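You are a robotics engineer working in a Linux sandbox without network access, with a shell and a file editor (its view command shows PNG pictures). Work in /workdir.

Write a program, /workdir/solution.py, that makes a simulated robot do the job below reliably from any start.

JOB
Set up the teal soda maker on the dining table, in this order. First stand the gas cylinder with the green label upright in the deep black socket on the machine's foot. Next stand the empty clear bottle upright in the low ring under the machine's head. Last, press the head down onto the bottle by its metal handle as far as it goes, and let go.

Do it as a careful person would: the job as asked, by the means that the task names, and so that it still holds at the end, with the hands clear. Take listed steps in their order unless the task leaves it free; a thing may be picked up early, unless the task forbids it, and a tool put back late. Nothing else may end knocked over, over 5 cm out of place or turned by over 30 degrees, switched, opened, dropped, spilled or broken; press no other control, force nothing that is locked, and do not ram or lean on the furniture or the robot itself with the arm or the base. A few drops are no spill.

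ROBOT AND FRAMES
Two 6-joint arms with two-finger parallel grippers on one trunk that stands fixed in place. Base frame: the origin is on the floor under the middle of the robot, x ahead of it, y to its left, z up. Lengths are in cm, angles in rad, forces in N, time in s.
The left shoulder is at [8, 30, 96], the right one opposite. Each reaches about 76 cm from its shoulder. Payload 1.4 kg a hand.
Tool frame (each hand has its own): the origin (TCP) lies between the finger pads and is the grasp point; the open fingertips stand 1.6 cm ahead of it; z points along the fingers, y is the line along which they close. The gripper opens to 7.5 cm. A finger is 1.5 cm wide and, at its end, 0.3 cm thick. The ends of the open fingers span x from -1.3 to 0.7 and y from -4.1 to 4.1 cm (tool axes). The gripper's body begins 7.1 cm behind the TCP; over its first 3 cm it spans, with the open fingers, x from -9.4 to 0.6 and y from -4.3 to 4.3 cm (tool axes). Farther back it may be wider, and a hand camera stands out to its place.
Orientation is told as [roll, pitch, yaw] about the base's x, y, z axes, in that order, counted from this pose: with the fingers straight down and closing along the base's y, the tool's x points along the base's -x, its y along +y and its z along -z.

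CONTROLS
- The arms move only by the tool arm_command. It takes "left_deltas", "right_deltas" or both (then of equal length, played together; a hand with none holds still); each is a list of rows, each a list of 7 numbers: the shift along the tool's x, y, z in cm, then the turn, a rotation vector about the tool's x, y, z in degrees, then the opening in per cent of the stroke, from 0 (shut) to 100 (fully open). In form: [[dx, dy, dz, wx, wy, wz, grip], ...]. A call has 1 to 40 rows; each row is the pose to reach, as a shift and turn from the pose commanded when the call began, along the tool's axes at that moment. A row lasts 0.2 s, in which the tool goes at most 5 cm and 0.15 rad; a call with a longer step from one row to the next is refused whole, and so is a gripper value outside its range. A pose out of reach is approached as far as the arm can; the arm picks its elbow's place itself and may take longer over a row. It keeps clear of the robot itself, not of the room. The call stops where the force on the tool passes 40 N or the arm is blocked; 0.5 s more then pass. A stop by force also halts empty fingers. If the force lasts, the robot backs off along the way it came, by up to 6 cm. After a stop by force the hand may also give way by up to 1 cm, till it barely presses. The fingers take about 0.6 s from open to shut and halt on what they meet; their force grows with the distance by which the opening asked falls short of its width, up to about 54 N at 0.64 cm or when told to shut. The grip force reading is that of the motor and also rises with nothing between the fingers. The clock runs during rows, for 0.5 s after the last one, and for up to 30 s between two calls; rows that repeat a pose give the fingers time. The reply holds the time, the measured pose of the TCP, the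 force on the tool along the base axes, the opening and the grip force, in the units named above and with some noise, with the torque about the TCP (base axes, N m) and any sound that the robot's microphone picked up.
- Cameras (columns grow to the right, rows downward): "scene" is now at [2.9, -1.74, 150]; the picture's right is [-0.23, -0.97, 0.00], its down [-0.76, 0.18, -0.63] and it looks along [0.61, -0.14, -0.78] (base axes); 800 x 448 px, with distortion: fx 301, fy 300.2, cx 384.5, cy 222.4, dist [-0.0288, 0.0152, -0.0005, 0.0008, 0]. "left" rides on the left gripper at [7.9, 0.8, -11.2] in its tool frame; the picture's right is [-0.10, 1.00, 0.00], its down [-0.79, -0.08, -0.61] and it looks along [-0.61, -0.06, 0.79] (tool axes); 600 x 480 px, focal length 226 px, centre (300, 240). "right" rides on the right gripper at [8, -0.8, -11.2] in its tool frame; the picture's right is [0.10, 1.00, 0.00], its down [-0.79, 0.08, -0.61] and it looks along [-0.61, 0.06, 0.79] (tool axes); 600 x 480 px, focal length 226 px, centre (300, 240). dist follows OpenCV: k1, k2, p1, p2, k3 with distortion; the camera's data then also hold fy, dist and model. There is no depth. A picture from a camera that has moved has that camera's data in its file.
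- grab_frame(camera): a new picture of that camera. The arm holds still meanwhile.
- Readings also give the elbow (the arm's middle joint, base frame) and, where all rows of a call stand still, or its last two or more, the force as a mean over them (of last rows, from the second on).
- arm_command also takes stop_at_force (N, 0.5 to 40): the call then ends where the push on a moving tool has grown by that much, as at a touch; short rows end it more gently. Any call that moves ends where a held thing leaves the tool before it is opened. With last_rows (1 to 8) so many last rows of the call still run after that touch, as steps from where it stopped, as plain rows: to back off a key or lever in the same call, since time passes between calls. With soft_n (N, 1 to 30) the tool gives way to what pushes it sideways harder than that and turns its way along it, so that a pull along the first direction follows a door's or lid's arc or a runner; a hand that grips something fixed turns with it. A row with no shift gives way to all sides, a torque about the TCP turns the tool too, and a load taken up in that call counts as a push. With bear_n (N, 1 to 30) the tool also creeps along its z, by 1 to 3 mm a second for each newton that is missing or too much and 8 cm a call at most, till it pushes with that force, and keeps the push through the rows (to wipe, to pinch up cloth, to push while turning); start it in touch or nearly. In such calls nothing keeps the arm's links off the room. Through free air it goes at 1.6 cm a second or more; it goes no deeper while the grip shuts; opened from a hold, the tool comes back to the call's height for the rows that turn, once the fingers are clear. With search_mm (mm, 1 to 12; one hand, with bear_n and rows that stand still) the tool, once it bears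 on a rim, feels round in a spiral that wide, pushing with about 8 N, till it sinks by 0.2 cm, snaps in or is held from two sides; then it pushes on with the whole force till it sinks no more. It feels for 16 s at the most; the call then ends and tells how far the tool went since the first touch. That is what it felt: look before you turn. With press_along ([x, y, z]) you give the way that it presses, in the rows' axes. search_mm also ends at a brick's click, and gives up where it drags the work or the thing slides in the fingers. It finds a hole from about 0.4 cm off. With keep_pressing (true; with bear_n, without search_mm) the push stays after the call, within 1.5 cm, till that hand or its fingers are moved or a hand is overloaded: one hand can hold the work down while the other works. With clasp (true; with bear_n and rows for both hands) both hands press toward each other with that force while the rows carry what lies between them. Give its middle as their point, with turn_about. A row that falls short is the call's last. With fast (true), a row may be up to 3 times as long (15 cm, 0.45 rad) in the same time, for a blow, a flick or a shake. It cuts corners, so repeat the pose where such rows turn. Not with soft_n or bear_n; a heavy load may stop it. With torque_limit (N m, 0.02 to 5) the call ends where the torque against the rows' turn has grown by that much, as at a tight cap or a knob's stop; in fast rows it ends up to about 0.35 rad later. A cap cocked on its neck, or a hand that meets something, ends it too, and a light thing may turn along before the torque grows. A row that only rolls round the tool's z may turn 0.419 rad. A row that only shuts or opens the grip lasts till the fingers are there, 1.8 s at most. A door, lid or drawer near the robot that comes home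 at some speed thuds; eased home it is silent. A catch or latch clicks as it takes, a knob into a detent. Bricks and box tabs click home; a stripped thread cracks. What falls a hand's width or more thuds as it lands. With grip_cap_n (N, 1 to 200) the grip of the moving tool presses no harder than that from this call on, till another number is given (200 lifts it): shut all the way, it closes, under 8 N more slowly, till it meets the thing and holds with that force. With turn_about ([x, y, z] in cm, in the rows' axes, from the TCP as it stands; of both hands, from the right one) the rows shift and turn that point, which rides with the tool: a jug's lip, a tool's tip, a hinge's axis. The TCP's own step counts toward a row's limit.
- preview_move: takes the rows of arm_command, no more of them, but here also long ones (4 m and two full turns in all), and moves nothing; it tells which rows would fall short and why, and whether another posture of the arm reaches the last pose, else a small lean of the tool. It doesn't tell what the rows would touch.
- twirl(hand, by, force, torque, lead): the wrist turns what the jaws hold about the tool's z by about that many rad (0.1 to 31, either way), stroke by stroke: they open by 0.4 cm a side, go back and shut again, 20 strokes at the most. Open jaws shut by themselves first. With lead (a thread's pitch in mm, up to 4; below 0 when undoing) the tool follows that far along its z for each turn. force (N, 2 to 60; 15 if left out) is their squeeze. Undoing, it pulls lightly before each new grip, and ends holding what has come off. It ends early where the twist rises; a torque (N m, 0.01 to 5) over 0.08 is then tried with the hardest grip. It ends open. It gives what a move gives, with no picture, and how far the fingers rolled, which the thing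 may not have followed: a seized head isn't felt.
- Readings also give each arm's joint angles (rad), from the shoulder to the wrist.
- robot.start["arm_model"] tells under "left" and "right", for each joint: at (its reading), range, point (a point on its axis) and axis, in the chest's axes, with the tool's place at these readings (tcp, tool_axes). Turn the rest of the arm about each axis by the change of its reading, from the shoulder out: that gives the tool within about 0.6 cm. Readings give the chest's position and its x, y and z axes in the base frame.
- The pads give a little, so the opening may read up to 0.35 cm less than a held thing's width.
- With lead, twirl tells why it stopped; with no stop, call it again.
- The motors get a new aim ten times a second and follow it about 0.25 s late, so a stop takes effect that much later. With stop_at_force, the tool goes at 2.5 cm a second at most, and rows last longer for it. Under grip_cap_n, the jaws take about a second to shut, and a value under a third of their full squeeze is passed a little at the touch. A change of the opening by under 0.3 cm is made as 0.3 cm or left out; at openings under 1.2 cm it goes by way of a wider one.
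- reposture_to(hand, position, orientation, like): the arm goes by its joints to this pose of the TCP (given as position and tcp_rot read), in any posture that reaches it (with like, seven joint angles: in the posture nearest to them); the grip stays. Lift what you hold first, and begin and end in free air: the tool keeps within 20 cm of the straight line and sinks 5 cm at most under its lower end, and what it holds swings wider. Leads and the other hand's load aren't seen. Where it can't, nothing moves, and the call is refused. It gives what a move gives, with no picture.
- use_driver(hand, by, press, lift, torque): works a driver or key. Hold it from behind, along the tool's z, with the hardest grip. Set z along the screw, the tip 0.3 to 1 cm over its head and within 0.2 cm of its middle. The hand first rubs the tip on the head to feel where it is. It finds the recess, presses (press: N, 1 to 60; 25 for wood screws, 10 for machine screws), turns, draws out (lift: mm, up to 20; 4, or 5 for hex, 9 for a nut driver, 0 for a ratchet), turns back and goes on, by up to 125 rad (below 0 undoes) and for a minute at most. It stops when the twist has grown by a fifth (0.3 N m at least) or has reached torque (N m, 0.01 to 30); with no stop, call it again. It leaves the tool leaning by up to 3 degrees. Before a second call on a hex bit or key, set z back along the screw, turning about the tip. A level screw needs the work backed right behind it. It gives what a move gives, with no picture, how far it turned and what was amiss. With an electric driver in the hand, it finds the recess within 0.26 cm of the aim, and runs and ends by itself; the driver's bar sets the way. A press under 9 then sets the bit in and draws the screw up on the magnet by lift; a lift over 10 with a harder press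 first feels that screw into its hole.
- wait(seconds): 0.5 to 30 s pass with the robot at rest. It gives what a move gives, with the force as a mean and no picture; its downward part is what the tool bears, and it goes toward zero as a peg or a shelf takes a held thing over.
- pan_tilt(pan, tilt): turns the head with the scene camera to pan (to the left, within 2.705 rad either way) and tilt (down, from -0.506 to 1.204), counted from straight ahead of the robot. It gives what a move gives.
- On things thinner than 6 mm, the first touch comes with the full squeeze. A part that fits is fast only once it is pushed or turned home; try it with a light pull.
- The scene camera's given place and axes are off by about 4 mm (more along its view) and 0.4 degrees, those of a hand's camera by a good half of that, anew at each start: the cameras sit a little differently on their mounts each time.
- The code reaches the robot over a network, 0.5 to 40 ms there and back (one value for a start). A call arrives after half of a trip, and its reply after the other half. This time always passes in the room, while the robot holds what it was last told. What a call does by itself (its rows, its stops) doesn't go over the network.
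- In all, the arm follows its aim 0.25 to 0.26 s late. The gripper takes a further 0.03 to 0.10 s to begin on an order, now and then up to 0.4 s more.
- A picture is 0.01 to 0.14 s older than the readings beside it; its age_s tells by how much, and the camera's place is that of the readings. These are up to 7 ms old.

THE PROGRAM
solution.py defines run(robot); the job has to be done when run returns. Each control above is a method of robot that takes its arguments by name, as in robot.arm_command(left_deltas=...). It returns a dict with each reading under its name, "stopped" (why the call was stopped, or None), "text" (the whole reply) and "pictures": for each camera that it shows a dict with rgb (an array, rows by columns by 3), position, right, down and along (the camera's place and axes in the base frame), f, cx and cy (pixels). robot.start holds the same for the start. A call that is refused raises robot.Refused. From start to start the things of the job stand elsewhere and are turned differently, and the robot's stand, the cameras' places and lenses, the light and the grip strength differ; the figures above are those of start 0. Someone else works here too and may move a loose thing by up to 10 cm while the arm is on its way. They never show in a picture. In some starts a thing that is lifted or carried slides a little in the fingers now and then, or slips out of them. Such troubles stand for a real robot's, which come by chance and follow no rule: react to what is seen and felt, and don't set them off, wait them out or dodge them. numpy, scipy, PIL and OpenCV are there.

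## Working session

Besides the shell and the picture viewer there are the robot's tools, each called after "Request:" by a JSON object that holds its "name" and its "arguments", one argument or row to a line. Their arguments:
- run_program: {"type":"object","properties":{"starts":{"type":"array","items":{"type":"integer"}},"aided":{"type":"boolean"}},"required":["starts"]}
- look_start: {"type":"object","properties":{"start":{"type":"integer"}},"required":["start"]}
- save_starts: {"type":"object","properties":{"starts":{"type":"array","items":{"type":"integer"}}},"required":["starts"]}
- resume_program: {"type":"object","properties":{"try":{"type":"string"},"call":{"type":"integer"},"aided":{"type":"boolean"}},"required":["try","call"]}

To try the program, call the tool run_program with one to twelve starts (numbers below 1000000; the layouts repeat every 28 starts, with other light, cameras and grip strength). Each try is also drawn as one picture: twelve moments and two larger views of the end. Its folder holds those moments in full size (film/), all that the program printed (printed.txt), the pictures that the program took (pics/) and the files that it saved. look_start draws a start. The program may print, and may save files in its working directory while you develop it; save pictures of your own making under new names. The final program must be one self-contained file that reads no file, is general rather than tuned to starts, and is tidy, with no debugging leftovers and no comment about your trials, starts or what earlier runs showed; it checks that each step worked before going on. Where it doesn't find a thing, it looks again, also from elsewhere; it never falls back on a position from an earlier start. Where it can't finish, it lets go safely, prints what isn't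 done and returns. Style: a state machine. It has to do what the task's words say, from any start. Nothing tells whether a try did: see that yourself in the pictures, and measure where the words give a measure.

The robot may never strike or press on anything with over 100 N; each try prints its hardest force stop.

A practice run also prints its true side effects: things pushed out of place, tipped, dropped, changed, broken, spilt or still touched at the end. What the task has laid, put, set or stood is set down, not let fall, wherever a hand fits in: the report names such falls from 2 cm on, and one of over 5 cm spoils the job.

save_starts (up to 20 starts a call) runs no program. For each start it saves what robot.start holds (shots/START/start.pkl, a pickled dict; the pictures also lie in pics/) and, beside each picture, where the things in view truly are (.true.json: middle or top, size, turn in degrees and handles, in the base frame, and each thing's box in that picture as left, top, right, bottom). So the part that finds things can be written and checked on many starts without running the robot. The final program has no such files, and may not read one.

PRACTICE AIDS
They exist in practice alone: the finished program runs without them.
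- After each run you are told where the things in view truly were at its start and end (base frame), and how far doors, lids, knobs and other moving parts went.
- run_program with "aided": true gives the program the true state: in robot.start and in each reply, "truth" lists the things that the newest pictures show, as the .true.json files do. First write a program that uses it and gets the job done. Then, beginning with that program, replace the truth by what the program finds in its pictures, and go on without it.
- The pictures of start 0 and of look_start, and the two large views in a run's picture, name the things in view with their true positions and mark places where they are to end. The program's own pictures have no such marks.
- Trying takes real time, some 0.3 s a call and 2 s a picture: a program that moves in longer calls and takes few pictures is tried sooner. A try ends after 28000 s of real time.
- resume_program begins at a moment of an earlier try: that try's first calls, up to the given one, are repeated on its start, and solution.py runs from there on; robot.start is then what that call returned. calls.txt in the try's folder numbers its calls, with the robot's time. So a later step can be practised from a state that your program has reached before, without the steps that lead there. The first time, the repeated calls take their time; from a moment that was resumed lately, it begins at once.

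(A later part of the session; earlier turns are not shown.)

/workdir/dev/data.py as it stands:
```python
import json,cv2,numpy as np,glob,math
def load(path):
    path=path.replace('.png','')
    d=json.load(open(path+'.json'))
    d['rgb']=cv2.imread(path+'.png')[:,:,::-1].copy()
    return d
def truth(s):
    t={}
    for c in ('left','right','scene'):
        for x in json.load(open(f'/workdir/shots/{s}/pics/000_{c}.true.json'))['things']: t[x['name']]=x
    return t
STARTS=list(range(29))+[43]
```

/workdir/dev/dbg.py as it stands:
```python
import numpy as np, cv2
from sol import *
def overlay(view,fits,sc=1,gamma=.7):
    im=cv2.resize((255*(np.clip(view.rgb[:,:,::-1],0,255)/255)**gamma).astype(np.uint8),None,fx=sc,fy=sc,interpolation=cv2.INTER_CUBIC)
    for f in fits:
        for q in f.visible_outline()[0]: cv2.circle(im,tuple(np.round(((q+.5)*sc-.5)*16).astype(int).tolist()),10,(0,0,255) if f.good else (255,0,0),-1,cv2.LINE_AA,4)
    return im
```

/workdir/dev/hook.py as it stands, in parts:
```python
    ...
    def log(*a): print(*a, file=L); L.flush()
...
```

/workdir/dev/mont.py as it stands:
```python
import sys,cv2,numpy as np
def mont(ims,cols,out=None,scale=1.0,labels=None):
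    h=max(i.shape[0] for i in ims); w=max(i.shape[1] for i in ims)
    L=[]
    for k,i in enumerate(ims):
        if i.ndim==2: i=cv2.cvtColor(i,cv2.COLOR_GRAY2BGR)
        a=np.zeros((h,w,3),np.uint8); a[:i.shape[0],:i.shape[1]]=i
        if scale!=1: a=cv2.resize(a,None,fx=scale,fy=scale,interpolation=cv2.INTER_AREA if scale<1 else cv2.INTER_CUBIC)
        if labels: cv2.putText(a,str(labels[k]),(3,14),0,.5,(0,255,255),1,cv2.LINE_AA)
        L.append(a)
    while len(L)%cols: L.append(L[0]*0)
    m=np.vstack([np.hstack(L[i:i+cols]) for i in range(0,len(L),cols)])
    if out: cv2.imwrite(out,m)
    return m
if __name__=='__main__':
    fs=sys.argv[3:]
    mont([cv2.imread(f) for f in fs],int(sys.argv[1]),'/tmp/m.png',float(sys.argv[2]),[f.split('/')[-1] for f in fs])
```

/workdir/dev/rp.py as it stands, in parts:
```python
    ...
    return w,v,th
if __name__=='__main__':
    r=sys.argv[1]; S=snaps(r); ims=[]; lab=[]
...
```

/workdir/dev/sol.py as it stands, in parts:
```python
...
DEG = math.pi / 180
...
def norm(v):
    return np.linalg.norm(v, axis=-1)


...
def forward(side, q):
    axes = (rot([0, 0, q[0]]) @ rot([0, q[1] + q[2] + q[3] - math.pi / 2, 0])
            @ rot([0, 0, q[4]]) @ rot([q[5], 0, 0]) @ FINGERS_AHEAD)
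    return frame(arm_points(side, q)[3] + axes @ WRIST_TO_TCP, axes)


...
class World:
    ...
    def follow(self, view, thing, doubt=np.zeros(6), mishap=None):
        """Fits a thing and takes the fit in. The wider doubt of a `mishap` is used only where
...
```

Request:
{"name": "run_program", "arguments": {
  "starts": [1,2,3,4,5,6,7,8],
  "aided": true
}}

```text
start 1: the program ran to its end; ended at 253 s after 229 calls; force stops 0; side effects: none; picture: runs/008_start1/film.png
truly, at the start (base frame, cm): gas cylinder middle [71.9, -18.0, 88.5], turned -90.0 degrees; gas cylinder bay top [44.8, -4.0, 78.2], turned 180.0 degrees; soda bottle middle [31.8, -18.8, 88.5], turned 117.0 degrees; soda bottle seat top [60.5, -4.0, 78.2], turned 180.0 degrees; soda maker head middle [52.7, -3.2, 118.7], slid to 0.09 (shut 0.0, open 13.1); soda maker middle [53.0, -4.0, 99.7], turned 180.0 degrees; ballpoint pen middle [74.2, -7.2, 76.5], turned -42.0 degrees; dining chair middle [62.0, -20.0, 42.4], turned 180.0 degrees
truly, at the end (base frame, cm): gas cylinder middle [44.9, -3.8, 90.7], turned -133.0 degrees; gas cylinder bay top [44.8, -4.0, 78.2], turned -180.0 degrees; soda bottle middle [60.3, -4.5, 90.7], turned 95.0 degrees; soda bottle seat top [60.5, -4.0, 78.2], turned -180.0 degrees; soda maker head middle [52.7, -3.2, 105.7], slid to 13.1 (shut 0.0, open 13.1); soda maker middle [53.0, -4.0, 99.7], turned -180.0 degrees; fizz key middle [60.5, -3.6, 107.9], slid to -0.0 (shut 0.0, open 0.3)
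truly, parts that move: soda maker head slides from 0 (shut) to 131 (open) mm: 0.9 at the start, 0.9 to 131 on the way, 131 at the end; fizz key slides from 0 (shut) to 3 (open) mm: -0 at the start, -0 to -0 on the way, -0 at the end
Done.
calls 229 cpu 23 grasps 3

start 2: the program ran to its end; ended at 283 s after 253 calls; force stops 0; side effects: soda head was not taken as far as it goes; picture: runs/008_start2/film.png
truly, at the start (base frame, cm): gas cylinder middle [76.9, -8.0, 88.5], turned -90.0 degrees; gas cylinder bay top [49.8, 6.0, 78.2], turned 180.0 degrees; soda bottle middle [35.4, -15.9, 88.5], turned 89.0 degrees; soda maker head middle [57.7, 6.8, 118.7], slid to 0.09 (shut 0.0, open 13.1); soda maker middle [58.0, 6.0, 99.7], turned 180.0 degrees
truly, at the end (base frame, cm): gas cylinder middle [50.1, 5.7, 90.7], turned -127.0 degrees; gas cylinder bay top [49.8, 6.0, 78.2], turned -180.0 degrees; soda bottle middle [55.8, 26.3, 88.5], turned 142.0 degrees; soda bottle seat top [65.5, 6.0, 78.2], turned -180.0 degrees; soda maker head middle [57.7, 6.8, 118.7], slid to 0.11 (shut 0.0, open 13.1); soda maker middle [58.0, 6.0, 99.7], turned -180.0 degrees
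truly, parts that move: soda maker head slides from 0 (shut) to 131 (open) mm: 0.9 at the start, 0.9 to 1.1 on the way, 1.1 at the end; fizz key slides from 0 (shut) to 3 (open) mm: -0 at the start, -0 to -0 on the way, -0 at the end
survey: not found: gas cylinder
survey: not found: gas cylinder
survey: not found: gas cylinder
survey: not found: gas cylinder
survey: not found: gas cylinder
survey: not found: gas cylinder
survey: not found: gas cylinder
survey: not found: gas cylinder
survey: not found: gas cylinder
survey: not found: gas cylinder
survey: not found: gas cylinder
survey: not found: gas cylinder
survey: not found: gas cylinder
survey: not found: gas cylinder
Not done: the gas cylinder is not in its place.
Not done: the bottle is not in its place.
Not done: the head is not down.
calls 253 cpu 50 grasps 2

start 3: the program ran to its end; ended at 284 s after 260 calls; force stops 0; side effects: none; picture: runs/008_start3/film.png
truly, at the start (base frame, cm): gas cylinder middle [76.9, -13.0, 88.5], turned -90.0 degrees; gas cylinder bay top [49.8, 1.0, 78.2], turned 180.0 degrees; soda bottle middle [29.3, -9.3, 88.5], turned -123.0 degrees; soda bottle seat top [65.5, 1.0, 78.2], turned 180.0 degrees; soda maker head middle [57.7, 1.8, 118.7], slid to 0.09 (shut 0.0, open 13.1); soda maker middle [58.0, 1.0, 99.7], turned 180.0 degrees
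truly, at the end (base frame, cm): gas cylinder middle [49.8, 0.9, 90.7], turned -125.0 degrees; gas cylinder bay top [49.8, 1.0, 78.2], turned -180.0 degrees; soda bottle middle [65.0, 1.5, 90.7], turned -142.0 degrees; soda bottle seat top [65.5, 1.0, 78.2], turned -180.0 degrees; soda maker head middle [57.7, 1.8, 105.7], slid to 13.1 (shut 0.0, open 13.1); soda maker middle [58.0, 1.0, 99.7], turned -180.0 degrees; fizz key middle [65.5, 1.4, 107.9], slid to -0.0 (shut 0.0, open 0.3)
truly, parts that move: soda maker head slides from 0 (shut) to 131 (open) mm: 0.9 at the start, 0.9 to 131 on the way, 131 at the end; fizz key slides from 0 (shut) to 3 (open) mm: -0 at the start, -0 to -0 on the way, -0 at the end
Done.
calls 260 cpu 26 grasps 3

start 4: the program ran to its end; ended at 245 s after 216 calls; force stops 0; side effects: none; picture: runs/008_start4/film.png
truly, at the start (base frame, cm): gas cylinder middle [71.9, -13.0, 88.5], turned -90.0 degrees; gas cylinder bay top [44.8, 1.0, 78.2], turned 180.0 degrees; soda bottle middle [30.7, -7.7, 88.5], turned -19.0 degrees; soda bottle seat top [60.5, 1.0, 78.2], turned 180.0 degrees; soda maker head middle [52.7, 1.8, 118.7], slid to 0.09 (shut 0.0, open 13.1); soda maker middle [53.0, 1.0, 99.7], turned 180.0 degrees; dining chair middle [62.0, -15.0, 42.4], turned 180.0 degrees
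truly, at the end (base frame, cm): gas cylinder middle [44.8, 1.1, 90.7], turned -131.0 degrees; gas cylinder bay top [44.8, 1.0, 78.2], turned -180.0 degrees; soda bottle middle [60.0, 1.1, 90.7], turned -42.0 degrees; soda bottle seat top [60.5, 1.0, 78.2], turned -180.0 degrees; soda maker head middle [52.7, 1.8, 105.7], slid to 13.1 (shut 0.0, open 13.1); soda maker middle [53.0, 1.0, 99.7], turned -180.0 degrees; fizz key middle [60.5, 1.4, 107.9], slid to -0.0 (shut 0.0, open 0.3)
truly, parts that move: soda maker head slides from 0 (shut) to 131 (open) mm: 0.9 at the start, 0.9 to 131 on the way, 131 at the end; fizz key slides from 0 (shut) to 3 (open) mm: -0 at the start, -0 to -0 on the way, -0 at the end
Done.
calls 216 cpu 23 grasps 3

start 5: the program ran to its end; ended at 284 s after 250 calls; force stops 0; side effects: none; picture: runs/008_start5/film.png
truly, at the start (base frame, cm): gas cylinder middle [76.9, -13.0, 88.5], turned -90.0 degrees; gas cylinder bay top [49.8, 1.0, 78.2], turned 180.0 degrees; soda bottle middle [30.0, -9.3, 88.5], turned 2.0 degrees; soda maker head middle [57.7, 1.8, 118.7], slid to 0.09 (shut 0.0, open 13.1); soda maker middle [58.0, 1.0, 99.7], turned 180.0 degrees
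truly, at the end (base frame, cm): gas cylinder middle [49.6, 1.2, 90.7], turned -129.0 degrees; gas cylinder bay top [49.8, 1.0, 78.2], turned 180.0 degrees; soda bottle middle [65.3, 1.6, 90.7], turned -19.0 degrees; soda bottle seat top [65.5, 1.0, 78.2], turned 180.0 degrees; soda maker head middle [57.7, 1.8, 105.7], slid to 13.1 (shut 0.0, open 13.1); soda maker middle [58.0, 1.0, 99.7], turned 180.0 degrees; fizz key middle [65.5, 1.4, 107.9], slid to -0.0 (shut 0.0, open 0.3)
truly, parts that move: soda maker head slides from 0 (shut) to 131 (open) mm: 0.9 at the start, 0.9 to 131 on the way, 131 at the end; fizz key slides from 0 (shut) to 3 (open) mm: -0 at the start, -0 to -0 on the way, -0 at the end
carry: the bottle left the left hand
Done.
calls 250 cpu 26 grasps 4

start 6: the program ran to its end; ended at 328 s after 316 calls; force stops 0; side effects: none; picture: runs/008_start6/film.png
truly, at the start (base frame, cm): gas cylinder middle [76.9, -18.0, 88.5], turned -90.0 degrees; gas cylinder bay top [49.8, -4.0, 78.2], turned 180.0 degrees; soda bottle middle [34.5, -12.0, 88.5], turned 101.0 degrees; soda bottle seat top [65.5, -4.0, 78.2], turned 180.0 degrees; soda maker head middle [57.7, -3.2, 118.7], slid to 0.09 (shut 0.0, open 13.1); soda maker middle [58.0, -4.0, 99.7], turned 180.0 degrees
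truly, at the end (base frame, cm): gas cylinder middle [49.8, -4.1, 90.7], turned -133.0 degrees; gas cylinder bay top [49.8, -4.0, 78.2], turned -180.0 degrees; soda bottle middle [65.1, -3.4, 90.7], turned 76.0 degrees; soda bottle seat top [65.5, -4.0, 78.2], turned -180.0 degrees; soda maker head middle [57.7, -3.2, 105.7], slid to 13.1 (shut 0.0, open 13.1); soda maker middle [58.0, -4.0, 99.7], turned -180.0 degrees; fizz key middle [65.5, -3.6, 107.9], slid to -0.0 (shut 0.0, open 0.3)
truly, parts that move: soda maker head slides from 0 (shut) to 131 (open) mm: 0.9 at the start, 0.9 to 131 on the way, 131 at the end; fizz key slides from 0 (shut) to 3 (open) mm: -0 at the start, -0 to -0 on the way, -0 at the end
lift: the bottle left the left hand
Done.
calls 316 cpu 31 grasps 4

start 7: the program ran to its end; ended at 288 s after 266 calls; force stops 0; side effects: none; picture: runs/008_start7/film.png
truly, at the start (base frame, cm): gas cylinder middle [76.9, -8.0, 88.5], turned -90.0 degrees; gas cylinder bay top [49.8, 6.0, 78.2], turned 180.0 degrees; soda bottle middle [31.4, -12.7, 88.5], turned -162.0 degrees; soda maker head middle [57.7, 6.8, 118.7], slid to 0.09 (shut 0.0, open 13.1); soda maker middle [58.0, 6.0, 99.7], turned 180.0 degrees
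truly, at the end (base frame, cm): gas cylinder middle [49.8, 6.2, 90.7], turned -130.0 degrees; gas cylinder bay top [49.8, 6.0, 78.2], turned -180.0 degrees; soda bottle middle [65.3, 5.8, 90.7], turned 177.0 degrees; soda bottle seat top [65.5, 6.0, 78.2], turned -180.0 degrees; soda maker head middle [57.7, 6.8, 105.7], slid to 13.1 (shut 0.0, open 13.1); soda maker middle [58.0, 6.0, 99.7], turned -180.0 degrees; fizz key middle [65.5, 6.4, 107.9], slid to -0.0 (shut 0.0, open 0.3)
truly, parts that move: soda maker head slides from 0 (shut) to 131 (open) mm: 0.9 at the start, 0.9 to 131 on the way, 131 at the end; fizz key slides from 0 (shut) to 3 (open) mm: -0 at the start, -0 to -0 on the way, -0 at the end
Done.
calls 266 cpu 25 grasps 3

start 8: the program ran to its end; ended at 285 s after 288 calls; force stops 0; side effects: soda bottle is still touched; soda head is still touched; soda head was not taken as far as it goes; picture: runs/008_start8/film.png
truly, at the start (base frame, cm): gas cylinder middle [76.9, -13.0, 88.5], turned -90.0 degrees; gas cylinder bay top [49.8, 1.0, 78.2], turned 180.0 degrees; soda bottle middle [33.9, -0.8, 88.5], turned -139.0 degrees; soda maker head middle [57.7, 1.8, 118.7], slid to 0.09 (shut 0.0, open 13.1); soda maker middle [58.0, 1.0, 99.7], turned 180.0 degrees
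truly, at the end (base frame, cm): gas cylinder middle [49.7, 1.0, 90.7], turned -128.0 degrees; soda bottle middle [64.7, 2.2, 96.6], turned -168.0 degrees; soda maker head middle [57.6, 2.1, 118.6], slid to 0.17 (shut 0.0, open 13.1); fizz key middle [65.4, 1.9, 120.9], slid to -0.0 (shut 0.0, open 0.3); soda maker middle [57.9, 1.3, 99.7], turned -179.0 degrees; ballpoint pen middle [79.2, -2.2, 76.5], turned -42.0 degrees
truly, parts that move: soda maker head slides from 0 (shut) to 131 (open) mm: 0.9 at the start, 0.9 to 1.7 on the way, 1.7 at the end; fizz key slides from 0 (shut) to 3 (open) mm: -0 at the start, -0 to -0 on the way, -0 at the end
set_down: the left hand does not get to its place
lift: the left hand does not get to its place
carry: the left hand does not get to its place
lift: the left hand does not get to its place
lift: the left hand does not get to its place
lift: the left hand does not get to its place
lift: the left hand does not get to its place
carry: the left hand does not get to its place
lift: the left hand does not get to its place
lift: the left hand does not get to its place
lift: the left hand does not get to its place
lift: the left hand does not get to its place
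lift: the left hand does not get to its place
lift: the left hand does not get to its place
Not done: the bottle is not in its place.
Not done: the head is not down.
calls 288 cpu 22 grasps 16
```

```bash
cd /workdir/runs && cat > ../dev/lg <<'E'
#!/bin/sh
# lg run from to : compact log between calls
awk -v a=$2 -v b=$3 '{if($1=="m")n=$2; else if($1=="==")n=$4; else if($1=="fit"||$1=="BAD")n=$4; if(n>=a&&n<=b)print}' /workdir/runs/$1/log.txt | sed 's/  */ /g; s/\[ /[/g; s/ \]/]/g; s/ zero .*//; s/true tilt/tt/' | if [ -z "$4" ]; then sed 's/ lag \[[^]]*\]//'; else cat; fi | cut -c1-200
E
chmod +x ../dev/lg; grep -n 'XX\|!!\|??' 008_start[5682]/log.txt | cut -c1-420 | awk 'NR<=8'; grep '==' 008_start8/log.txt | sed -n '18,24p'; ../dev/lg 008_start8 158 194
```

```text
008_start2/log.txt:194:  XX Setback('not found: gas cylinder')
008_start2/log.txt:211:  XX Setback('not found: gas cylinder')
008_start2/log.txt:227:  XX Setback('not found: gas cylinder')
008_start2/log.txt:243:  XX Setback('not found: gas cylinder')
008_start2/log.txt:259:  XX Setback('not found: gas cylinder')
008_start2/log.txt:275:  XX Setback('not found: gas cylinder')
008_start2/log.txt:291:  XX Setback('not found: gas cylinder')
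008_start2/log.txt:307:  XX Setback('not found: gas cylinder')
== survey call 116 t 129.6
== choose call 118 t 130.8
== approach call 118 t 130.8 left bottle dip 8 [65.85  1.17 78.41]
== grasp call 123 t 142.4
== lift call 133 t 151.2
== carry call 137 t 155.5
== set_down call 154 t 171.3
 m 158 l 1 [65.2 1.7 103.4] err [0.03 -0.07 0.12] b1.3 w 3.74 Fz -2.8 T [7.4 -0.1 3.4] 0
 m 159 l 1 [65.2 1.7 103.5] err [0.04 -0.1 0.21] b1.3 w 3.74 Fz -1.7 T [7.5 -0.1 3.5] 0
 m 160 l 1 [65.2 1.7 102.7] err [-0.02 -0.05 -0.56] b1.3 w 3.74 Fz -3.0 T [7.3 -0.1 2.7] 1
 fit 0.55/294 d0.8 161 scene mac [58.42 1.2 76.2] -0.2
 fit 0.71/36 d1.7 161 scene bot left [7.38 -1.15 2.49] tilt [0.15 2.13] grip [-0.09 0. 23.88] ERR [0.11 -0.59 -0.22] tt 1
 fit 0.51/165 d1.2 162 right mac [58.43 1.2 76.16] -0.2
 BAD 0.00/5 d0.0 162 right bot left [7.38 -1.16 2.49] tilt [0.15 2.14] grip [-0.09 0. 23.88] ERR [0.11 -0.59 -0.22] tt 1
 m 163 l 1 [64.7 2. 103.6] err [-0.03 -0.05 -0.04] b1.3 w 3.74 Fz -1.6 T [6.9 0.5 3.5] 1
 m 164 l 1 [64.6 2. 102.9] err [-0.18 0.04 -0.73] b1.3 w 3.74 Fz 1.4 T [6.4 0.8 2.9] 3
 m 165 l 1 [64.5 1.8 102.7] err [-0.23 -0.18 -0.95] b1.3 w 3.74 Fz 4.1 T [6.4 0.7 2.9] 3
 m 166 l 1 [64.5 1.9 102.6] err [-0.23 -0.09 -1.04] b1.3 w 3.74 Fz 6.7 T [6.4 0.7 2.9] 3
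 m 167 l 1 [64.6 2. 102.8] err [-0.15 0.03 -0.82] b1.3 w 3.74 Fz 2.7 T [6.4 0.9 2.9] 4
 m 168 l 1 [64.6 1.9 102.7] err [-0.19 -0.09 -0.89] b1.3 w 3.74 Fz 0.8 T [6.5 0.8 2.9] 4
 XX Setback('the left hand does not get to its place')
== recover call 168 t 180.9
== lift call 168 t 180.9
 m 169 l 8 [64.7 2. 102.7] err [-0.08 -0.03 -0.93] b1.2 w 3.74 Fz 3.5 T [6.5 0.7 2.9] 4
 m 170 l 2 [64.4 2.2 102.7] err [0.01 0.09 -1.82] b1.3 w 3.74 Fz 2.7 T [6.3 0.9 2.9] 4
 m 171 l 1 [64.5 2.1 102.8] err [0.07 0.01 -1.79] b1.3 w 3.74 Fz 2.5 T [6.3 0.9 2.9] 4
 m 172 l 1 [64.5 2. 102.8] err [0.08 -0.08 -1.72] b1.3 w 3.74 Fz -1.2 T [6.3 1. 2.9] 5
 m 173 l 1 [64.4 2.2 103.] err [-0. 0.09 -1.57] b1.3 w 3.74 Fz -0.9 T [6.1 1.1 3.] 5
 m 174 l 1 [64.5 2.2 103.6] err [0.04 0.12 -0.92] b1.3 w 3.74 Fz -0.3 T [6.4 1. 3.7] 4
 m 175 l 2 [64.4 2.1 102.8] err [-0.04 0.04 -1.77] b1.3 w 3.74 Fz 2.5 T [6.1 1.2 3.] 5
 m 176 l 1 [64.4 2.2 102.7] err [-0.01 0.16 -1.88] b1.3 w 3.74 Fz 4.0 T [6.1 1.2 2.9] 5
 XX Setback('the left hand does not get to its place')
== recover call 176 t 188.7
== lift call 176 t 188.7
 m 177 l 8 [64.5 2.1 102.6] err [0.08 0.06 -1.93] b1.2 w 3.74 Fz 5.3 T [6.2 1.2 2.9] 5
 m 178 l 2 [64.2 2.4 102.8] err [0.16 0.25 -2.7] b1.3 w 3.74 Fz 0.7 T [5.9 1.5 3.] 5
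 m 179 l 1 [64.2 2.4 102.9] err [0.15 0.28 -2.61] b1.3 w 3.74 Fz -0.3 T [6. 1.5 3.] 5
 m 180 l 1 [64.2 2.4 103.] err [0.15 0.24 -2.46] b1.3 w 3.74 Fz 0.0 T [6. 1.5 3.2] 5
 m 181 l 1 [64.1 2.3 103.7] err [0.04 0.17 -1.77] b1.3 w 3.74 Fz -0.9 T [6. 1.4 3.8] 5
 m 182 l 1 [64. 2.2 103.8] err [-0.05 0.1 -1.72] b1.3 w 3.74 Fz -2.3 T [5.9 1.3 3.8] 5
 m 183 l 1 [63.9 2.1 104.5] err [-0.12 -0.03 -1.04] b1.3 w 3.74 Fz -1.4 T [5.9 1.2 4.5] 5
 m 184 l 1 [63.8 1.8 105.2] err [-0.3 -0.31 -0.32] b1.3 w 3.74 Fz 0.8 T [5.9 0.8 5.3] 4
 fit 0.61/58 d1.4 185 left mac [58.41 1.21 76.14] -0.2
 fit 0.47/45 d1.8 185 left bot left [5.51 0.21 5.45] tilt [1.7 -0.65] grip [-0.09 0.01 23.37] ERR [-0.02 -0.73 0.14] tt 4
== carry call 185 t 196.2
 fit 0.55/293 d0.7 186 scene mac [58.44 1.19 76.13] -0.2
 BAD 0.34/156 d0.7 186 scene gas table [-8.58 -0.15 2.28] tilt [0.1 -0.04] ERR [-0.35 -0.06 0.08] tt 0
 m 187 l 4 [64.1 2.1 106.9] err [0.11 -0.34 3.66] b1.3 w 3.74 Fz 6.9 T [6.8 0.5 7.] 3
 m 188 l 1 [64.2 2.2 107.1] err [0.23 -0.27 3.89] b1.3 w 3.74 Fz 3.2 T [7. 0.5 7.1] 4
 m 189 l 1 [64.4 2.3 107.3] err [0.34 -0.17 4.03] b1.3 w 3.74 Fz -0.6 T [7.4 0.7 7.3] 5
 m 190 l 1 [64.2 2.5 108.4] err [0.22 0.03 5.18] b1.3 w 3.74 Fz -4.8 T [7.6 0.8 8.4] 6
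 m 191 l 1 [64.2 2.4 108.4] err [0.22 0.01 5.17] b1.3 w 3.74 Fz -2.8 T [7.6 0.8 8.4] 6
 m 192 l 1 [64.2 2.4 108.4] err [0.18 -0.01 5.16] b1.3 w 3.74 Fz -5.4 T [7.5 0.9 8.4] 6
 XX Setback('the left hand does not get to its place')
== recover call 192 t 201.5
== lift call 192 t 201.5
 m 193 l 8 [64.2 2.4 108.3] err [0.15 -0.06 5.09] b1.2 w 3.74 Fz -2.8 T [7.3 0.9 8.3] 5
 m 194 l 1 [64.2 2.5 108.4] err [0.15 0.03 4.62] b1.3 w 3.74 Fz -3.2 T [7.3 0.9 8.3] 5
```

```bash
cd /workdir/dev && cat > mv.py <<'E'
import pickle,sys,numpy as np
np.set_printoptions(precision=1,suppress=True,linewidth=200)
for m in pickle.load(open(f'/workdir/runs/{sys.argv[1]}/log.pkl','rb'))['moves']:
    if int(sys.argv[2])<=m['n']<=int(sys.argv[3]): print(m['n'],'want',np.degrees(m['wanted'])[1:5],'lag',np.degrees(m['wanted']-m['q']),'trim',np.degrees(m['trim'])[1:4])
E
python3 mv.py 008_start8 154 176; grep -h '??\|!!' ../runs/008_*/log.txt | cut -c1-330 | head -8; python3 rp.py 008_start8 1 3 161; python3 -c "
import cv2; a=cv2.imread('/tmp/m.png')[250:900,950:1450]; cv2.imwrite('/tmp/a.png',a)"; grep -n 'let_go' -A14 ../runs/008_start2/log.txt | grep -v ' m ' | cut -c1-150 | tail -8
```

```text
155 want [ 65.9  26.2  15.6 -66.4] lag [-0.1  0.6 -2.3  1.8 -0.1  0.1] trim [-0.7  2.3 -1.4]
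156 want [ 65.9  26.2  15.6 -66.4] lag [-0.2 -0.6  1.  -0.8  0.2 -0.2] trim [-0.4  1.1 -0.5]
157 want [ 65.9  26.2  15.6 -66.4] lag [ 0.1 -0.  -0.3  0.5 -0.1  0.3] trim [-0.7  1.9 -1.1]
158 want [ 65.9  26.2  15.6 -66.4] lag [ 0.1 -0.4  0.9 -0.2  0.   0.1] trim [-0.8  1.7 -0.7]
159 want [ 65.9  26.2  15.6 -66.4] lag [ 0.1 -0.7  1.7 -0.7 -0.   0. ] trim [-1.   2.3 -0.8]
160 want [ 65.9  26.2  15.6 -66.4] lag [ 0.1  0.4 -1.9  1.2 -0.1  0.2] trim [-1.6  3.2 -1.2]
163 want [ 70.3  13.8  28.3 -65.5] lag [ 0.   4.4 -9.5  6.1  0.2  0.7] trim [-1.3  1.8 -0.3]
164 want [ 70.3  13.8  28.3 -65.5] lag [-0.1  3.9 -9.3  4.7  0.3  0.6] trim [0.2 0.3 1.2]
165 want [ 70.3  13.8  28.3 -65.5] lag [ 0.1  2.1 -6.   2.8  0.5  0.3] trim [ 2.5 -2.   3.4]
166 want [ 70.3  13.8  28.3 -65.5] lag [ 0.  -0.9  0.  -0.8  0.8 -0.2] trim [ 4.  -4.2  5.5]
167 want [ 70.3  13.8  28.3 -65.5] lag [ 0.1 -0.4  0.  -1.7 -0.4 -0.1] trim [ 3.4 -4.2  4.9]
168 want [ 70.3  13.8  28.3 -65.5] lag [ 0.1  1.4 -4.2  1.2  0.1 -0.3] trim [ 3.2 -4.2  4. ]
169 want [ 70.1  14.1  28.2 -65.5] lag [-0.1 -1.1  0.3 -0.1  0.8  0.2] trim [ 4.2 -6.5  4.9]
170 want [ 69.2  13.8  29.4 -65.5] lag [-0.1 -0.6 -1.8 -0.4  0.2 -0.8] trim [ 4.2 -6.5  4.9]
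171 want [ 69.2  13.8  29.4 -65.5] lag [-0.  -1.5  0.  -0.9  0.1 -0.5] trim [ 3.8 -7.8  4.7]
172 want [ 69.2  13.8  29.4 -65.5] lag [ 0.1 -1.4  0.  -1.1 -0.3 -0.3] trim [ 2.7 -7.8  4.3]
173 want [ 69.2  13.8  29.4 -65.5] lag [-0.  -0.4 -1.6 -0.7 -0.3 -0.2] trim [ 1.7 -7.8  3.4]
174 want [ 69.2  13.8  29.4 -65.5] lag [-0.1  1.5 -4.4  1.4 -0.4 -0.1] trim [ 1.4 -8.   2.9]
175 want [ 69.2  13.8  29.4 -65.5] lag [-0.1  0.8 -4.7  1.7  0.3  0.3] trim [ 2.5 -8.   3.9]
176 want [ 69.2  13.8  29.4 -65.5] lag [-0.2  0.9 -4.9  1.4  0.1  0.2] trim [ 2.9 -8.   5.2]
  !! 152 stopped in row 5 (left hand): the held thing left the tool; the commanded pose is now the measured one 1.9]
  !! 145 stopped in row 5 (left hand): the held thing left the tool; the commanded pose is now the measured one 18]
171:== let_go call 119 t 135.6
179-   fit 0.49/124 d1.7 127 right mac [57.67  5.64 76.21] -0.6 zero [-0.63  0.14  0.62  1.9   0.32  1.09] base [ 0.52 -0.22  0.04]
180-   BAD 0.34/141 d0.9 127 right gas table [-8.27  0.01  2.17] tilt [ 0.06 -0.08] ERR [-0.35  0.29 -0.03] true tilt 0
181-== survey call 127 t 146.8
182-   fit 0.60/237 d0.4 129 scene mac [57.65  5.66 76.2 ] -0.6
183-   search gas cylinder unknown
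184-   fit 0.65/148 d0.2 129 scene bot table [-1.98 20.53  0.03] tilt [ 0.03 -0.15] ERR [0.23 0.19 0.03] true tilt 0
185-   fit 0.53/220 d0.7 131 scene mac [57.72  5.53 76.2 ] -0.6Traceback (most recent call last):
  File "/workdir/dev/rp.py", line 27, in <module>
    w,v,th=restore(r,s); fs.append(w.fit(v,th[s['thing']],*s['args']))
                                   ~~~~~^^^^^^^^^^^^^^^^^^^^^^^^^^^^^
TypeError: World.fit() takes from 3 to 4 positional arguments but 5 were given
```

View /tmp/a.png

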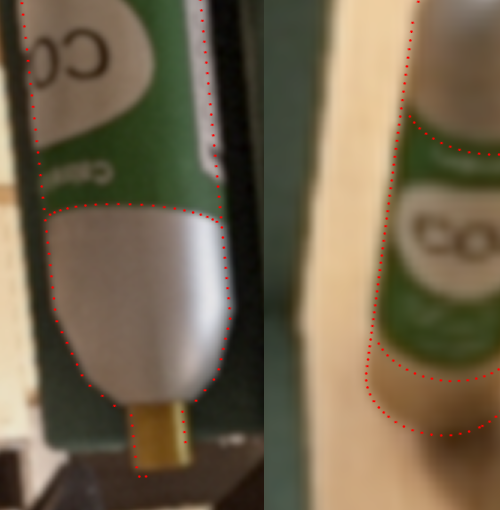

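```bash
cd /workdir/dev && sed -i "s/fs.append(w.fit(v,th\[s\['thing'\]\],\*s\['args'\]))/fs.append(keep(w,v,th[s['thing']],s['args']))/" rp.py && python3 - <<'E'
s=open('rp.py').read()
s=s.replace("if __name__","def keep(w,v,t,a):\n    x,P=w.x.copy(),w.P.copy(); f=w.follow(v,t,*a); w.x,w.P=x,P; return f\nif __name__")
open('rp.py','w').write(s)
E
cat > st.py <<'E'
from sol import *
import pickle,glob,sys
np.set_printoptions(precision=2,suppress=True,linewidth=200)
for d in sorted(sum((glob.glob(f'/workdir/runs/{a}*') for a in sys.argv[1:]),[])):
    M=pickle.load(open(d+'/log.pkl','rb'))['moves']; out=[]
    for st in('grasp','carry','set_down'):
        e=np.array([forward(m['side'],m['q'])[:3,3]-forward(m['side'],m['wanted'])[:3,3] for m in M if m['state']==st and m['wanted'][2]>45*DEG and m['bearing']>=0])
        if len(e): out+=[st,len(e),'z',np.percentile(abs(e[:,2]),[50,90,100]),'xy',np.percentile(norm(e[:,:2]),[50,90,100])]
    print(d.split('/')[-1],*out)
E
python3 st.py 007 008; ./lg 008_start5 146 160;  ./lg 008_start6 142 150; python3 mv.py 008_start6 95 122; ./lg 008_start6 95 122
```

```text
007_start0 grasp 23 z [0.14 0.34 0.81] xy [0.11 0.23 0.48] carry 45 z [0.1  0.42 0.54] xy [0.09 0.36 0.51] set_down 37 z [0.25 0.56 0.71] xy [0.1  0.27 0.39]
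008_start1 grasp 22 z [0.13 0.33 0.5 ] xy [0.08 0.23 0.25] carry 48 z [0.1  0.24 0.4 ] xy [0.12 0.24 0.38] set_down 34 z [0.21 0.42 0.87] xy [0.09 0.23 0.28]
008_start2 grasp 15 z [0.17 0.91 1.04] xy [0.09 0.19 0.24] carry 31 z [0.13 0.23 0.54] xy [0.11 0.16 0.26] set_down 20 z [0.22 0.53 1.04] xy [0.09 0.12 0.17]
008_start3 grasp 18 z [0.12 0.42 0.66] xy [0.12 0.22 0.23] carry 39 z [0.1  0.28 0.51] xy [0.09 0.2  0.42] set_down 21 z [0.15 0.53 0.57] xy [0.09 0.18 0.25]
008_start4 grasp 24 z [0.12 0.27 0.36] xy [0.11 0.23 0.3 ] carry 37 z [0.09 0.19 0.54] xy [0.11 0.2  0.4 ] set_down 31 z [0.12 0.29 0.58] xy [0.09 0.15 0.3 ]
008_start5 grasp 34 z [0.15 0.41 0.61] xy [0.12 0.26 0.33] carry 41 z [0.09 0.4  1.05] xy [0.12 0.21 0.37] set_down 22 z [0.21 0.46 0.76] xy [0.11 0.23 0.35]
008_start6 grasp 29 z [0.15 0.35 0.54] xy [0.11 0.16 0.2 ] carry 42 z [0.11 0.29 0.7 ] xy [0.1  0.19 0.45] set_down 22 z [0.2  0.42 0.8 ] xy [0.14 0.29 0.46]
008_start7 grasp 21 z [0.19 0.34 0.49] xy [0.11 0.25 0.31] carry 47 z [0.11 0.31 1.45] xy [0.11 0.2  0.4 ] set_down 42 z [0.2  1.06 2.03] xy [0.14 0.26 0.54]
008_start8 grasp 20 z [0.19 0.4  0.42] xy [0.11 0.21 0.27] carry 37 z [0.1  0.24 0.39] xy [0.11 0.23 0.26] set_down 20 z [0.15 0.47 0.81] xy [0.11 0.19 0.25]
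 m 146 l 8 [49.9 21.4 99.1] err [0.13 -0.04 0.1] b1.2 w 3.76 Fz -1.6 T [-8.1 20.3 0.2] 1
 m 147 l 5 [49.9 21.4 102.4] err [0.07 -0.07 0.03] b1.3 w 3.76 Fz -6.1 T [-8.1 20.3 3.5] 1
 m 148 l 1 [49.9 21.5 102.4] err [0.06 0.04 0.06] b1.3 w 3.76 Fz -3.3 T [-8.1 20.3 3.5] 1
 fit 0.73/97 d1.0 149 left mac [57.98 1.46 76.24] 0.0
 fit 0.55/44 d0.6 149 left bot left [-7.91 20.3 3.68] tilt [-1.09 0.07] grip [-0.05 -0.01 22.97] ERR [-0.05 0.02 0.17] tt 1
== carry call 149 t 169.1
 fit 0.55/286 d0.9 150 scene mac [58.09 1.45 76.24] 0.0
 BAD 0.32/155 d0.1 150 scene gas table [-8.5 0.2 2.22] tilt [-0.07 -0.03] ERR [-0.12 -0.01 0.02] tt 0
 m 151 l 1 [50.1 21.4 102.6] err [0.02 0.06 0.4] b1.3 w 3.76 Fz -4.3 T [-8.1 20.3 3.7] 0
 !! 152 stopped in row 5 (left hand): the held thing left the tool; the commanded pose is now the measured one 1.9]
left joints allow a turn about the tool's z of: [1.92, -1.92]
chest position: [-0.01, 0.02, 96.0]
chest axes: [[1.0, 0.0, 0.0], [0.0, 1.0, 0.0], [0.0, 0.0, 1.0]]
head pan, tilt: [0.024, 0.901]
stopped in row 5 (left hand): the held thing left the tool; the commanded pose is now the measured one
 m 152 l 5 [53.4 16.9 103.3] err [0.02 -0.22 1.05] b1.3 w 0.88 Fz 0.4 T [-6.4 17.6 0.] 0
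 XX Setback('the bottle left the left hand')
== recover call 152 t 172.7
 m 153 l 4 [53.4 16.8 103.3] err [0. -0.04 -0.01] b0.0 w 7.46 Fz -0.3 T [-6.4 17.6 0.] 0
 m 154 l 15 [34.9 35.1 104.7] err [-0.08 -0.12 0.05] b0.0 w 7.46 Fz -4.4 T [-6.4 17.6 0.] 0
== survey call 154 t 178.4
 fit 0.55/285 d0.4 156 scene mac [58.17 1.44 76.23] 0.1
 BAD 0.32/154 d0.1 156 scene gas table [-8.59 0.21 2.23] tilt [-0.04 -0.03] ERR [-0.2 0. 0.03] tt 0
 search 156 scene bot table [-6.09 17.48 -0.03] tilt [-0.03 0.01] ERR [0.3 -0.11 -0.03] tt 0
== choose call 156 t 179.4
== approach call 156 t 179.4 left bottle dip 8 [65.67 1.47 78.42]
 m 157 l 1 [35. 35.2 104.7] err [-0.04 0.03 0.09] b0.0 w 7.46 Fz -2.2 T [-6.4 17.6 0.] 0
 m 158 l 7 [35.5 27.6 98.9] err [0.03 0.14 -0.04] b0.0 w 7.46 Fz 2.7 T [-6.4 17.6 0.] 0
 fit 0.49/231 d0.6 159 left mac [58.15 1.46 76.23] 0.1
 fit 0.55/166 d0.4 159 left bot table [-6.04 17.2 -0.04] tilt [-0.01 0.] ERR [0.36 -0.4 -0.04] tt 0
 m 160 l 8 [44.4 20.2 98.5] err [-0.11 0.04 -0.37] b0.0 w 7.46 Fz -1.8 T [-6.4 17.6 0.] 0
== grasp call 160 t 186.4
 m 142 l 4 [54. 15.3 100.6] err [0.01 0.04 0.15] b0.0 w 3.67 Fz -2.2 T [-3.8 19.1 0.] 0
 m 143 l 3 [53.9 15.2 100.6] err [-0.04 -0.08 0.17] b0.0 w 3.67 Fz 0.3 T [-3.8 19.1 0.] 0
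== lift call 143 t 158.2
 m 144 l 8 [53.9 15.2 100.8] err [-0.09 -0.11 0.32] b1.2 w 3.67 Fz -3.4 T [-3.8 19.1 0.1] 0
 !! 145 stopped in row 5 (left hand): the held thing left the tool; the commanded pose is now the measured one 18]
left joints allow a turn about the tool's z of: [1.92, -1.92]
chest position: [-0.0, -0.01, 95.99]
chest axes: [[1.0, 0.0, 0.0], [0.0, 1.0, 0.0], [0.0, 0.0, 1.0]]
head pan, tilt: [-0.07, 0.901]
stopped in row 5 (left hand): the held thing left the tool; the commanded pose is now the measured one
 m 145 l 5 [54.1 15.3 105.2] err [0.15 0.05 1.36] b1.3 w 0.0 Fz 0.4 T [-3.7 18.7 0.] 0
 XX Setback('the bottle left the left hand')
== recover call 145 t 162.8
 m 146 l 4 [54.1 15.3 105.2] err [-0.01 -0.03 0.] b0.0 w 7.51 Fz -1.5 T [-3.7 18.7 0.] 0
 m 147 l 16 [36.5 35.8 105.4] err [-0.01 -0.03 0.08] b0.0 w 7.51 Fz -1.2 T [-3.7 18.7 0.] 0
== survey call 147 t 168.7
 fit 0.60/281 d0.3 149 scene mac [57.31 -3.93 76.15] 0.1
 BAD 0.28/158 d0.2 149 scene gas table [-8.13 -0.19 2.24] tilt [-0.15 -0.02] ERR [0.04 -0.09 0.04] tt 0
 search 149 scene bot table [-3.27 18.44 0.03] tilt [-0.15 0.04] ERR [0.39 -0.25 0.03] tt 0
== choose call 149 t 169.7
== approach call 149 t 169.7 left bottle dip 0 [64.79 -3.88 78.33]
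 m 150 l 1 [36.5 35.8 105.4] err [-0.01 -0.03 0.08] b0.0 w 7.51 Fz -2.4 T [-3.7 18.7 0.] 0
95 want [ 37.3  75.8  38.4 -74.8] lag [-0.  -0.7  1.2 -1.6 -0.3 -1.1] trim [ 0.7 -1.1  1.8]
96 want [ 37.3  75.8  38.4 -74.8] lag [-0.  -0.6  0.1  0.3  0.1 -0.2] trim [ 0.2 -0.2  0.6]
97 want [ 37.3  75.8  38.4 -74.8] lag [-0.  -0.1 -0.6 -1.1  0.1 -0.2] trim [-0.2 -0.2  0.8]
98 want [ 37.3  75.8  38.4 -74.8] lag [-0.   0.1  1.5 -1.3  0.2 -0.8] trim [-0.2 -0.6  0.2]
99 want [ 37.3  75.8  38.4 -74.8] lag [ 0.   0.4 -0.6  1.7  0.2  1.1] trim [-0.2  0.1 -0.4]
100 want [ 37.3  75.8  38.4 -74.8] lag [-0.  -0.2  0.2 -1.6  0.3 -1. ] trim [ 0.1 -0.2  0.9]
103 want [ 37.4  75.1  39.6 -74.2] lag [ 0.  -0.4  0.3 -0.6  0.5 -0.6] trim [ 0.  -0.1  0.1]
104 want [ 37.4  75.1  39.6 -74.2] lag [ 0.1  0.2 -0.6  1.6  0.1  1.3] trim [-0.3  0.2 -0.2]
105 want [ 37.4  75.1  39.6 -74.2] lag [ 0.1 -0.  -0.5 -0.4 -0.1 -0.4] trim [-0.1 -0.1  1. ]
106 want [ 37.4  75.1  39.6 -74.2] lag [-0.   0.1  0.  -0.6 -0.1 -0.1] trim [-0.2 -0.4  0.8]
107 want [ 37.4  75.1  39.6 -74.2] lag [-0.   0.1  0.1 -0.6 -0.2 -0.3] trim [-0.1 -0.4  0.5]
108 want [ 37.4  75.1  39.6 -74.2] lag [ 0.  -0.3  0.8 -0.1 -0.  -0.1] trim [-0.1 -0.3  0.1]
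111 want [ 37.4  74.8  40.1 -74.1] lag [-0.1  0.1 -0.9  1.4  0.1  0.8] trim [-0.3  0.3  0. ]
112 want [ 37.7  75.8  38.8 -74.1] lag [-0.1  0.2 -0.6  2.2  0.1  0.8] trim [-0.3 -0.2  0.7]
113 want [ 38.   76.8  37.5 -74.1] lag [ 0.   0.2  0.6 -1.3 -0.  -1.1] trim [-0.1 -0.6  1.8]
114 want [ 38.3  77.8  36.2 -74.1] lag [ 0.1  0.1  0.7 -0.4  0.1  0.5] trim [ 0.  -0.2  0.8]
115 want [ 38.7  78.7  35.  -74.1] lag [-0.  -0.5  1.2 -2.   0.2 -1.4] trim [0.  0.3 0.5]
116 want [ 39.   79.6  33.7 -74.1] lag [ 0.   0.  -0.   1.2  0.4  1.2] trim [-0.3  1.2 -1. ]
117 want [ 39.   79.6  33.7 -74.1] lag [ 0.1  0.2 -0.8  2.   0.1  1.2] trim [-0.3  1.2 -1. ]
119 want [ 38.8  80.3  31.7 -74.2] lag [ 0.   0.7 -1.3  2.1 -0.1  1.5] trim [-0.3  1.2 -1. ]
120 want [ 38.8  80.3  31.7 -74.2] lag [-0.   0.6 -0.8  0.8 -0.7  0.1] trim [-0.3  1.2 -1. ]
121 want [ 38.8  80.3  31.7 -74.2] lag [-0.   0.2 -0.6  0.7 -0.7  0.2] trim [-0.3  1.2 -1. ]
122 want [ 40.5  76.2  44.2 -75.4] lag [ 0.1 -0.1 -1.1  0.5 -0.8  0.8] trim [-0.2  0.9 -0.7]
 m 95 r 1 [49.8 -3.8 98.2] err [0.03 0.14 -0.2] b9.3 w 5.92 Fz -9.9 T [-8.3 0.2 5.1] 1
 m 96 r 1 [49.8 -3.8 97.9] err [0.07 0.12 -0.42] b9.3 w 5.92 Fz -9.0 T [-8.2 0.1 4.8] 1
 m 97 r 1 [49.4 -4.3 97.9] err [-0.31 -0.34 -0.47] b9.3 w 5.92 Fz -11.9 T [-8.7 -0.4 4.8] 2
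 m 98 r 1 [49.9 -3.8 99.2] err [0.14 0.14 0.8] b9.3 w 5.92 Fz -11.5 T [-8.1 0.2 6.1] 2
 m 99 r 1 [49.9 -3.9 98.6] err [0.12 0.05 0.2] b9.3 w 5.92 Fz -8.2 T [-8.1 0.1 5.4] 2
 m 100 r 1 [49.6 -4.2 98.2] err [-0.17 -0.23 -0.15] b9.3 w 5.92 Fz -8.8 T [-8.5 -0.2 5.2] 1
 fit 0.60/167 d0.7 101 scene mac [57.37 -4. 76.18] 0.1
 BAD 0.24/35 d0.7 101 scene gas right [-8.61 -0.42 5.22] tilt [0.29 0.57] grip [0.08 0.01 16.34] ERR [-0.04 -0.09 0.02] tt 1
 fit 0.43/201 d0.5 102 left mac [57.37 -4. 76.18] 0.1
 fit 0.46/96 d1.0 102 left gas right [-8.49 -0.33 5.26] tilt [-0.37 0.56] grip [0.13 0.01 16.33] ERR [-0.07 -0. 0.06] tt 1
 m 103 r 1 [49.8 -4.1 98.2] err [0.03 -0.09 -0.06] b9.3 w 5.92 Fz -10.6 T [-8.4 0. 5.2] 1
 m 104 r 1 [49.9 -4. 98.4] err [0.14 -0.01 0.07] b9.3 w 5.92 Fz -9.0 T [-8.3 0.1 5.2] 1
 m 105 r 1 [49.6 -4.2 97.9] err [-0.14 -0.21 -0.37] b9.3 w 5.92 Fz -8.7 T [-8.6 -0.1 4.9] 1
 m 106 r 1 [49.7 -4.1 98.3] err [-0.1 -0.07 -0.02] b9.3 w 5.92 Fz -9.9 T [-8.5 0. 5.3] 1
 m 107 r 1 [49.7 -4. 98.3] err [-0.09 -0.04 -0.01] b9.3 w 5.92 Fz -9.4 T [-8.5 0. 5.3] 0
 m 108 r 1 [50. -3.8 98.5] err [0.18 0.2 0.16] b9.3 w 5.92 Fz -9.0 T [-8.1 0.3 5.4] 1
 fit 0.58/168 d0.6 109 scene mac [57.41 -4. 76.17] 0.1
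 BAD 0.26/36 d0.4 109 scene gas right [-8.12 0.28 5.53] tilt [-0.37 -0.39] grip [0.12 0.01 16.33] ERR [-0.1 -0.21 0.13] tt 1
 fit 0.43/201 d0.3 110 left mac [57.42 -4. 76.16] 0.1
 fit 0.45/94 d1.8 110 left gas right [-8.05 0.53 5.46] tilt [-0.76 -0.71] grip [0.16 0.01 16.38] ERR [-0.12 -0.03 0.06] tt 1
 m 111 r 1 [49.8 -4.1 98.2] err [-0.03 0.09 -0.24] b9.3 w 5.92 Fz -9.9 T [-8.4 0. 5.] 1
 m 112 r 2 [50. -3.9 97.9] err [0.18 0.27 0.14] b9.3 w 5.92 Fz -7.3 T [-8.1 0.3 4.8] 1
 m 113 r 2 [49.8 -4.2 97.4] err [-0.04 -0.04 0.33] b9.3 w 5.92 Fz -9.4 T [-8.4 -0.1 4.4] 0
 m 114 r 2 [49.9 -4.2 96.9] err [0.1 -0.02 0.39] b9.3 w 5.92 Fz -5.7 T [-8.2 -0.1 3.6] 1
 m 115 r 2 [49.8 -4.1 95.9] err [-0.01 -0.01 0.1] b9.3 w 5.92 Fz -7.3 T [-8.3 -0.1 2.7] 0
 m 116 r 2 [50. -4.1 95.4] err [0.19 0.06 0.25] b9.3 w 5.92 Fz -5.0 T [-8.2 0. 2.2] 0
 m 117 r 8 [50. -4.1 95.2] err [0.15 0.01 -0.] b-1.0 w 5.92 Fz 3.5 T [-8.2 -0.2 2.2] 0
 fit 0.63/37 d1.0 118 right mac [57.41 -3.99 76.17] 0.1
 fit 0.60/55 d1.6 118 right gas right [-8.11 -0.28 2.25] tilt [-0.39 -0.08] grip [0.18 0.02 16.51] ERR [0.01 -0.09 0.05] tt 0
== let_go call 118 t 127.1
 m 119 r 3 [50. -4.1 95.3] err [-0.02 -0.03 0.08] b0.0 w 5.92 Fz -0.2 T [-8.2 -0.1 2.2] 0
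 m 120 r 5 [49.9 -4. 95.2] err [-0.09 0.09 -0.02] b0.0 w 7.28 Fz -0.9 T [-8.2 -0.1 2.2] 0
 m 121 r 1 [49.9 -4. 95.] err [-0.05 0.1 -0.18] b0.0 w 7.28 Fz 2.1 T [-8.2 -0.1 2.2] 0
 m 122 r 3 [47.7 -2.9 94.4] err [-0.22 -0.19 -0.76] b0.0 w 7.28 Fz 0.5 T [-8.2 -0.1 2.2] 0
```

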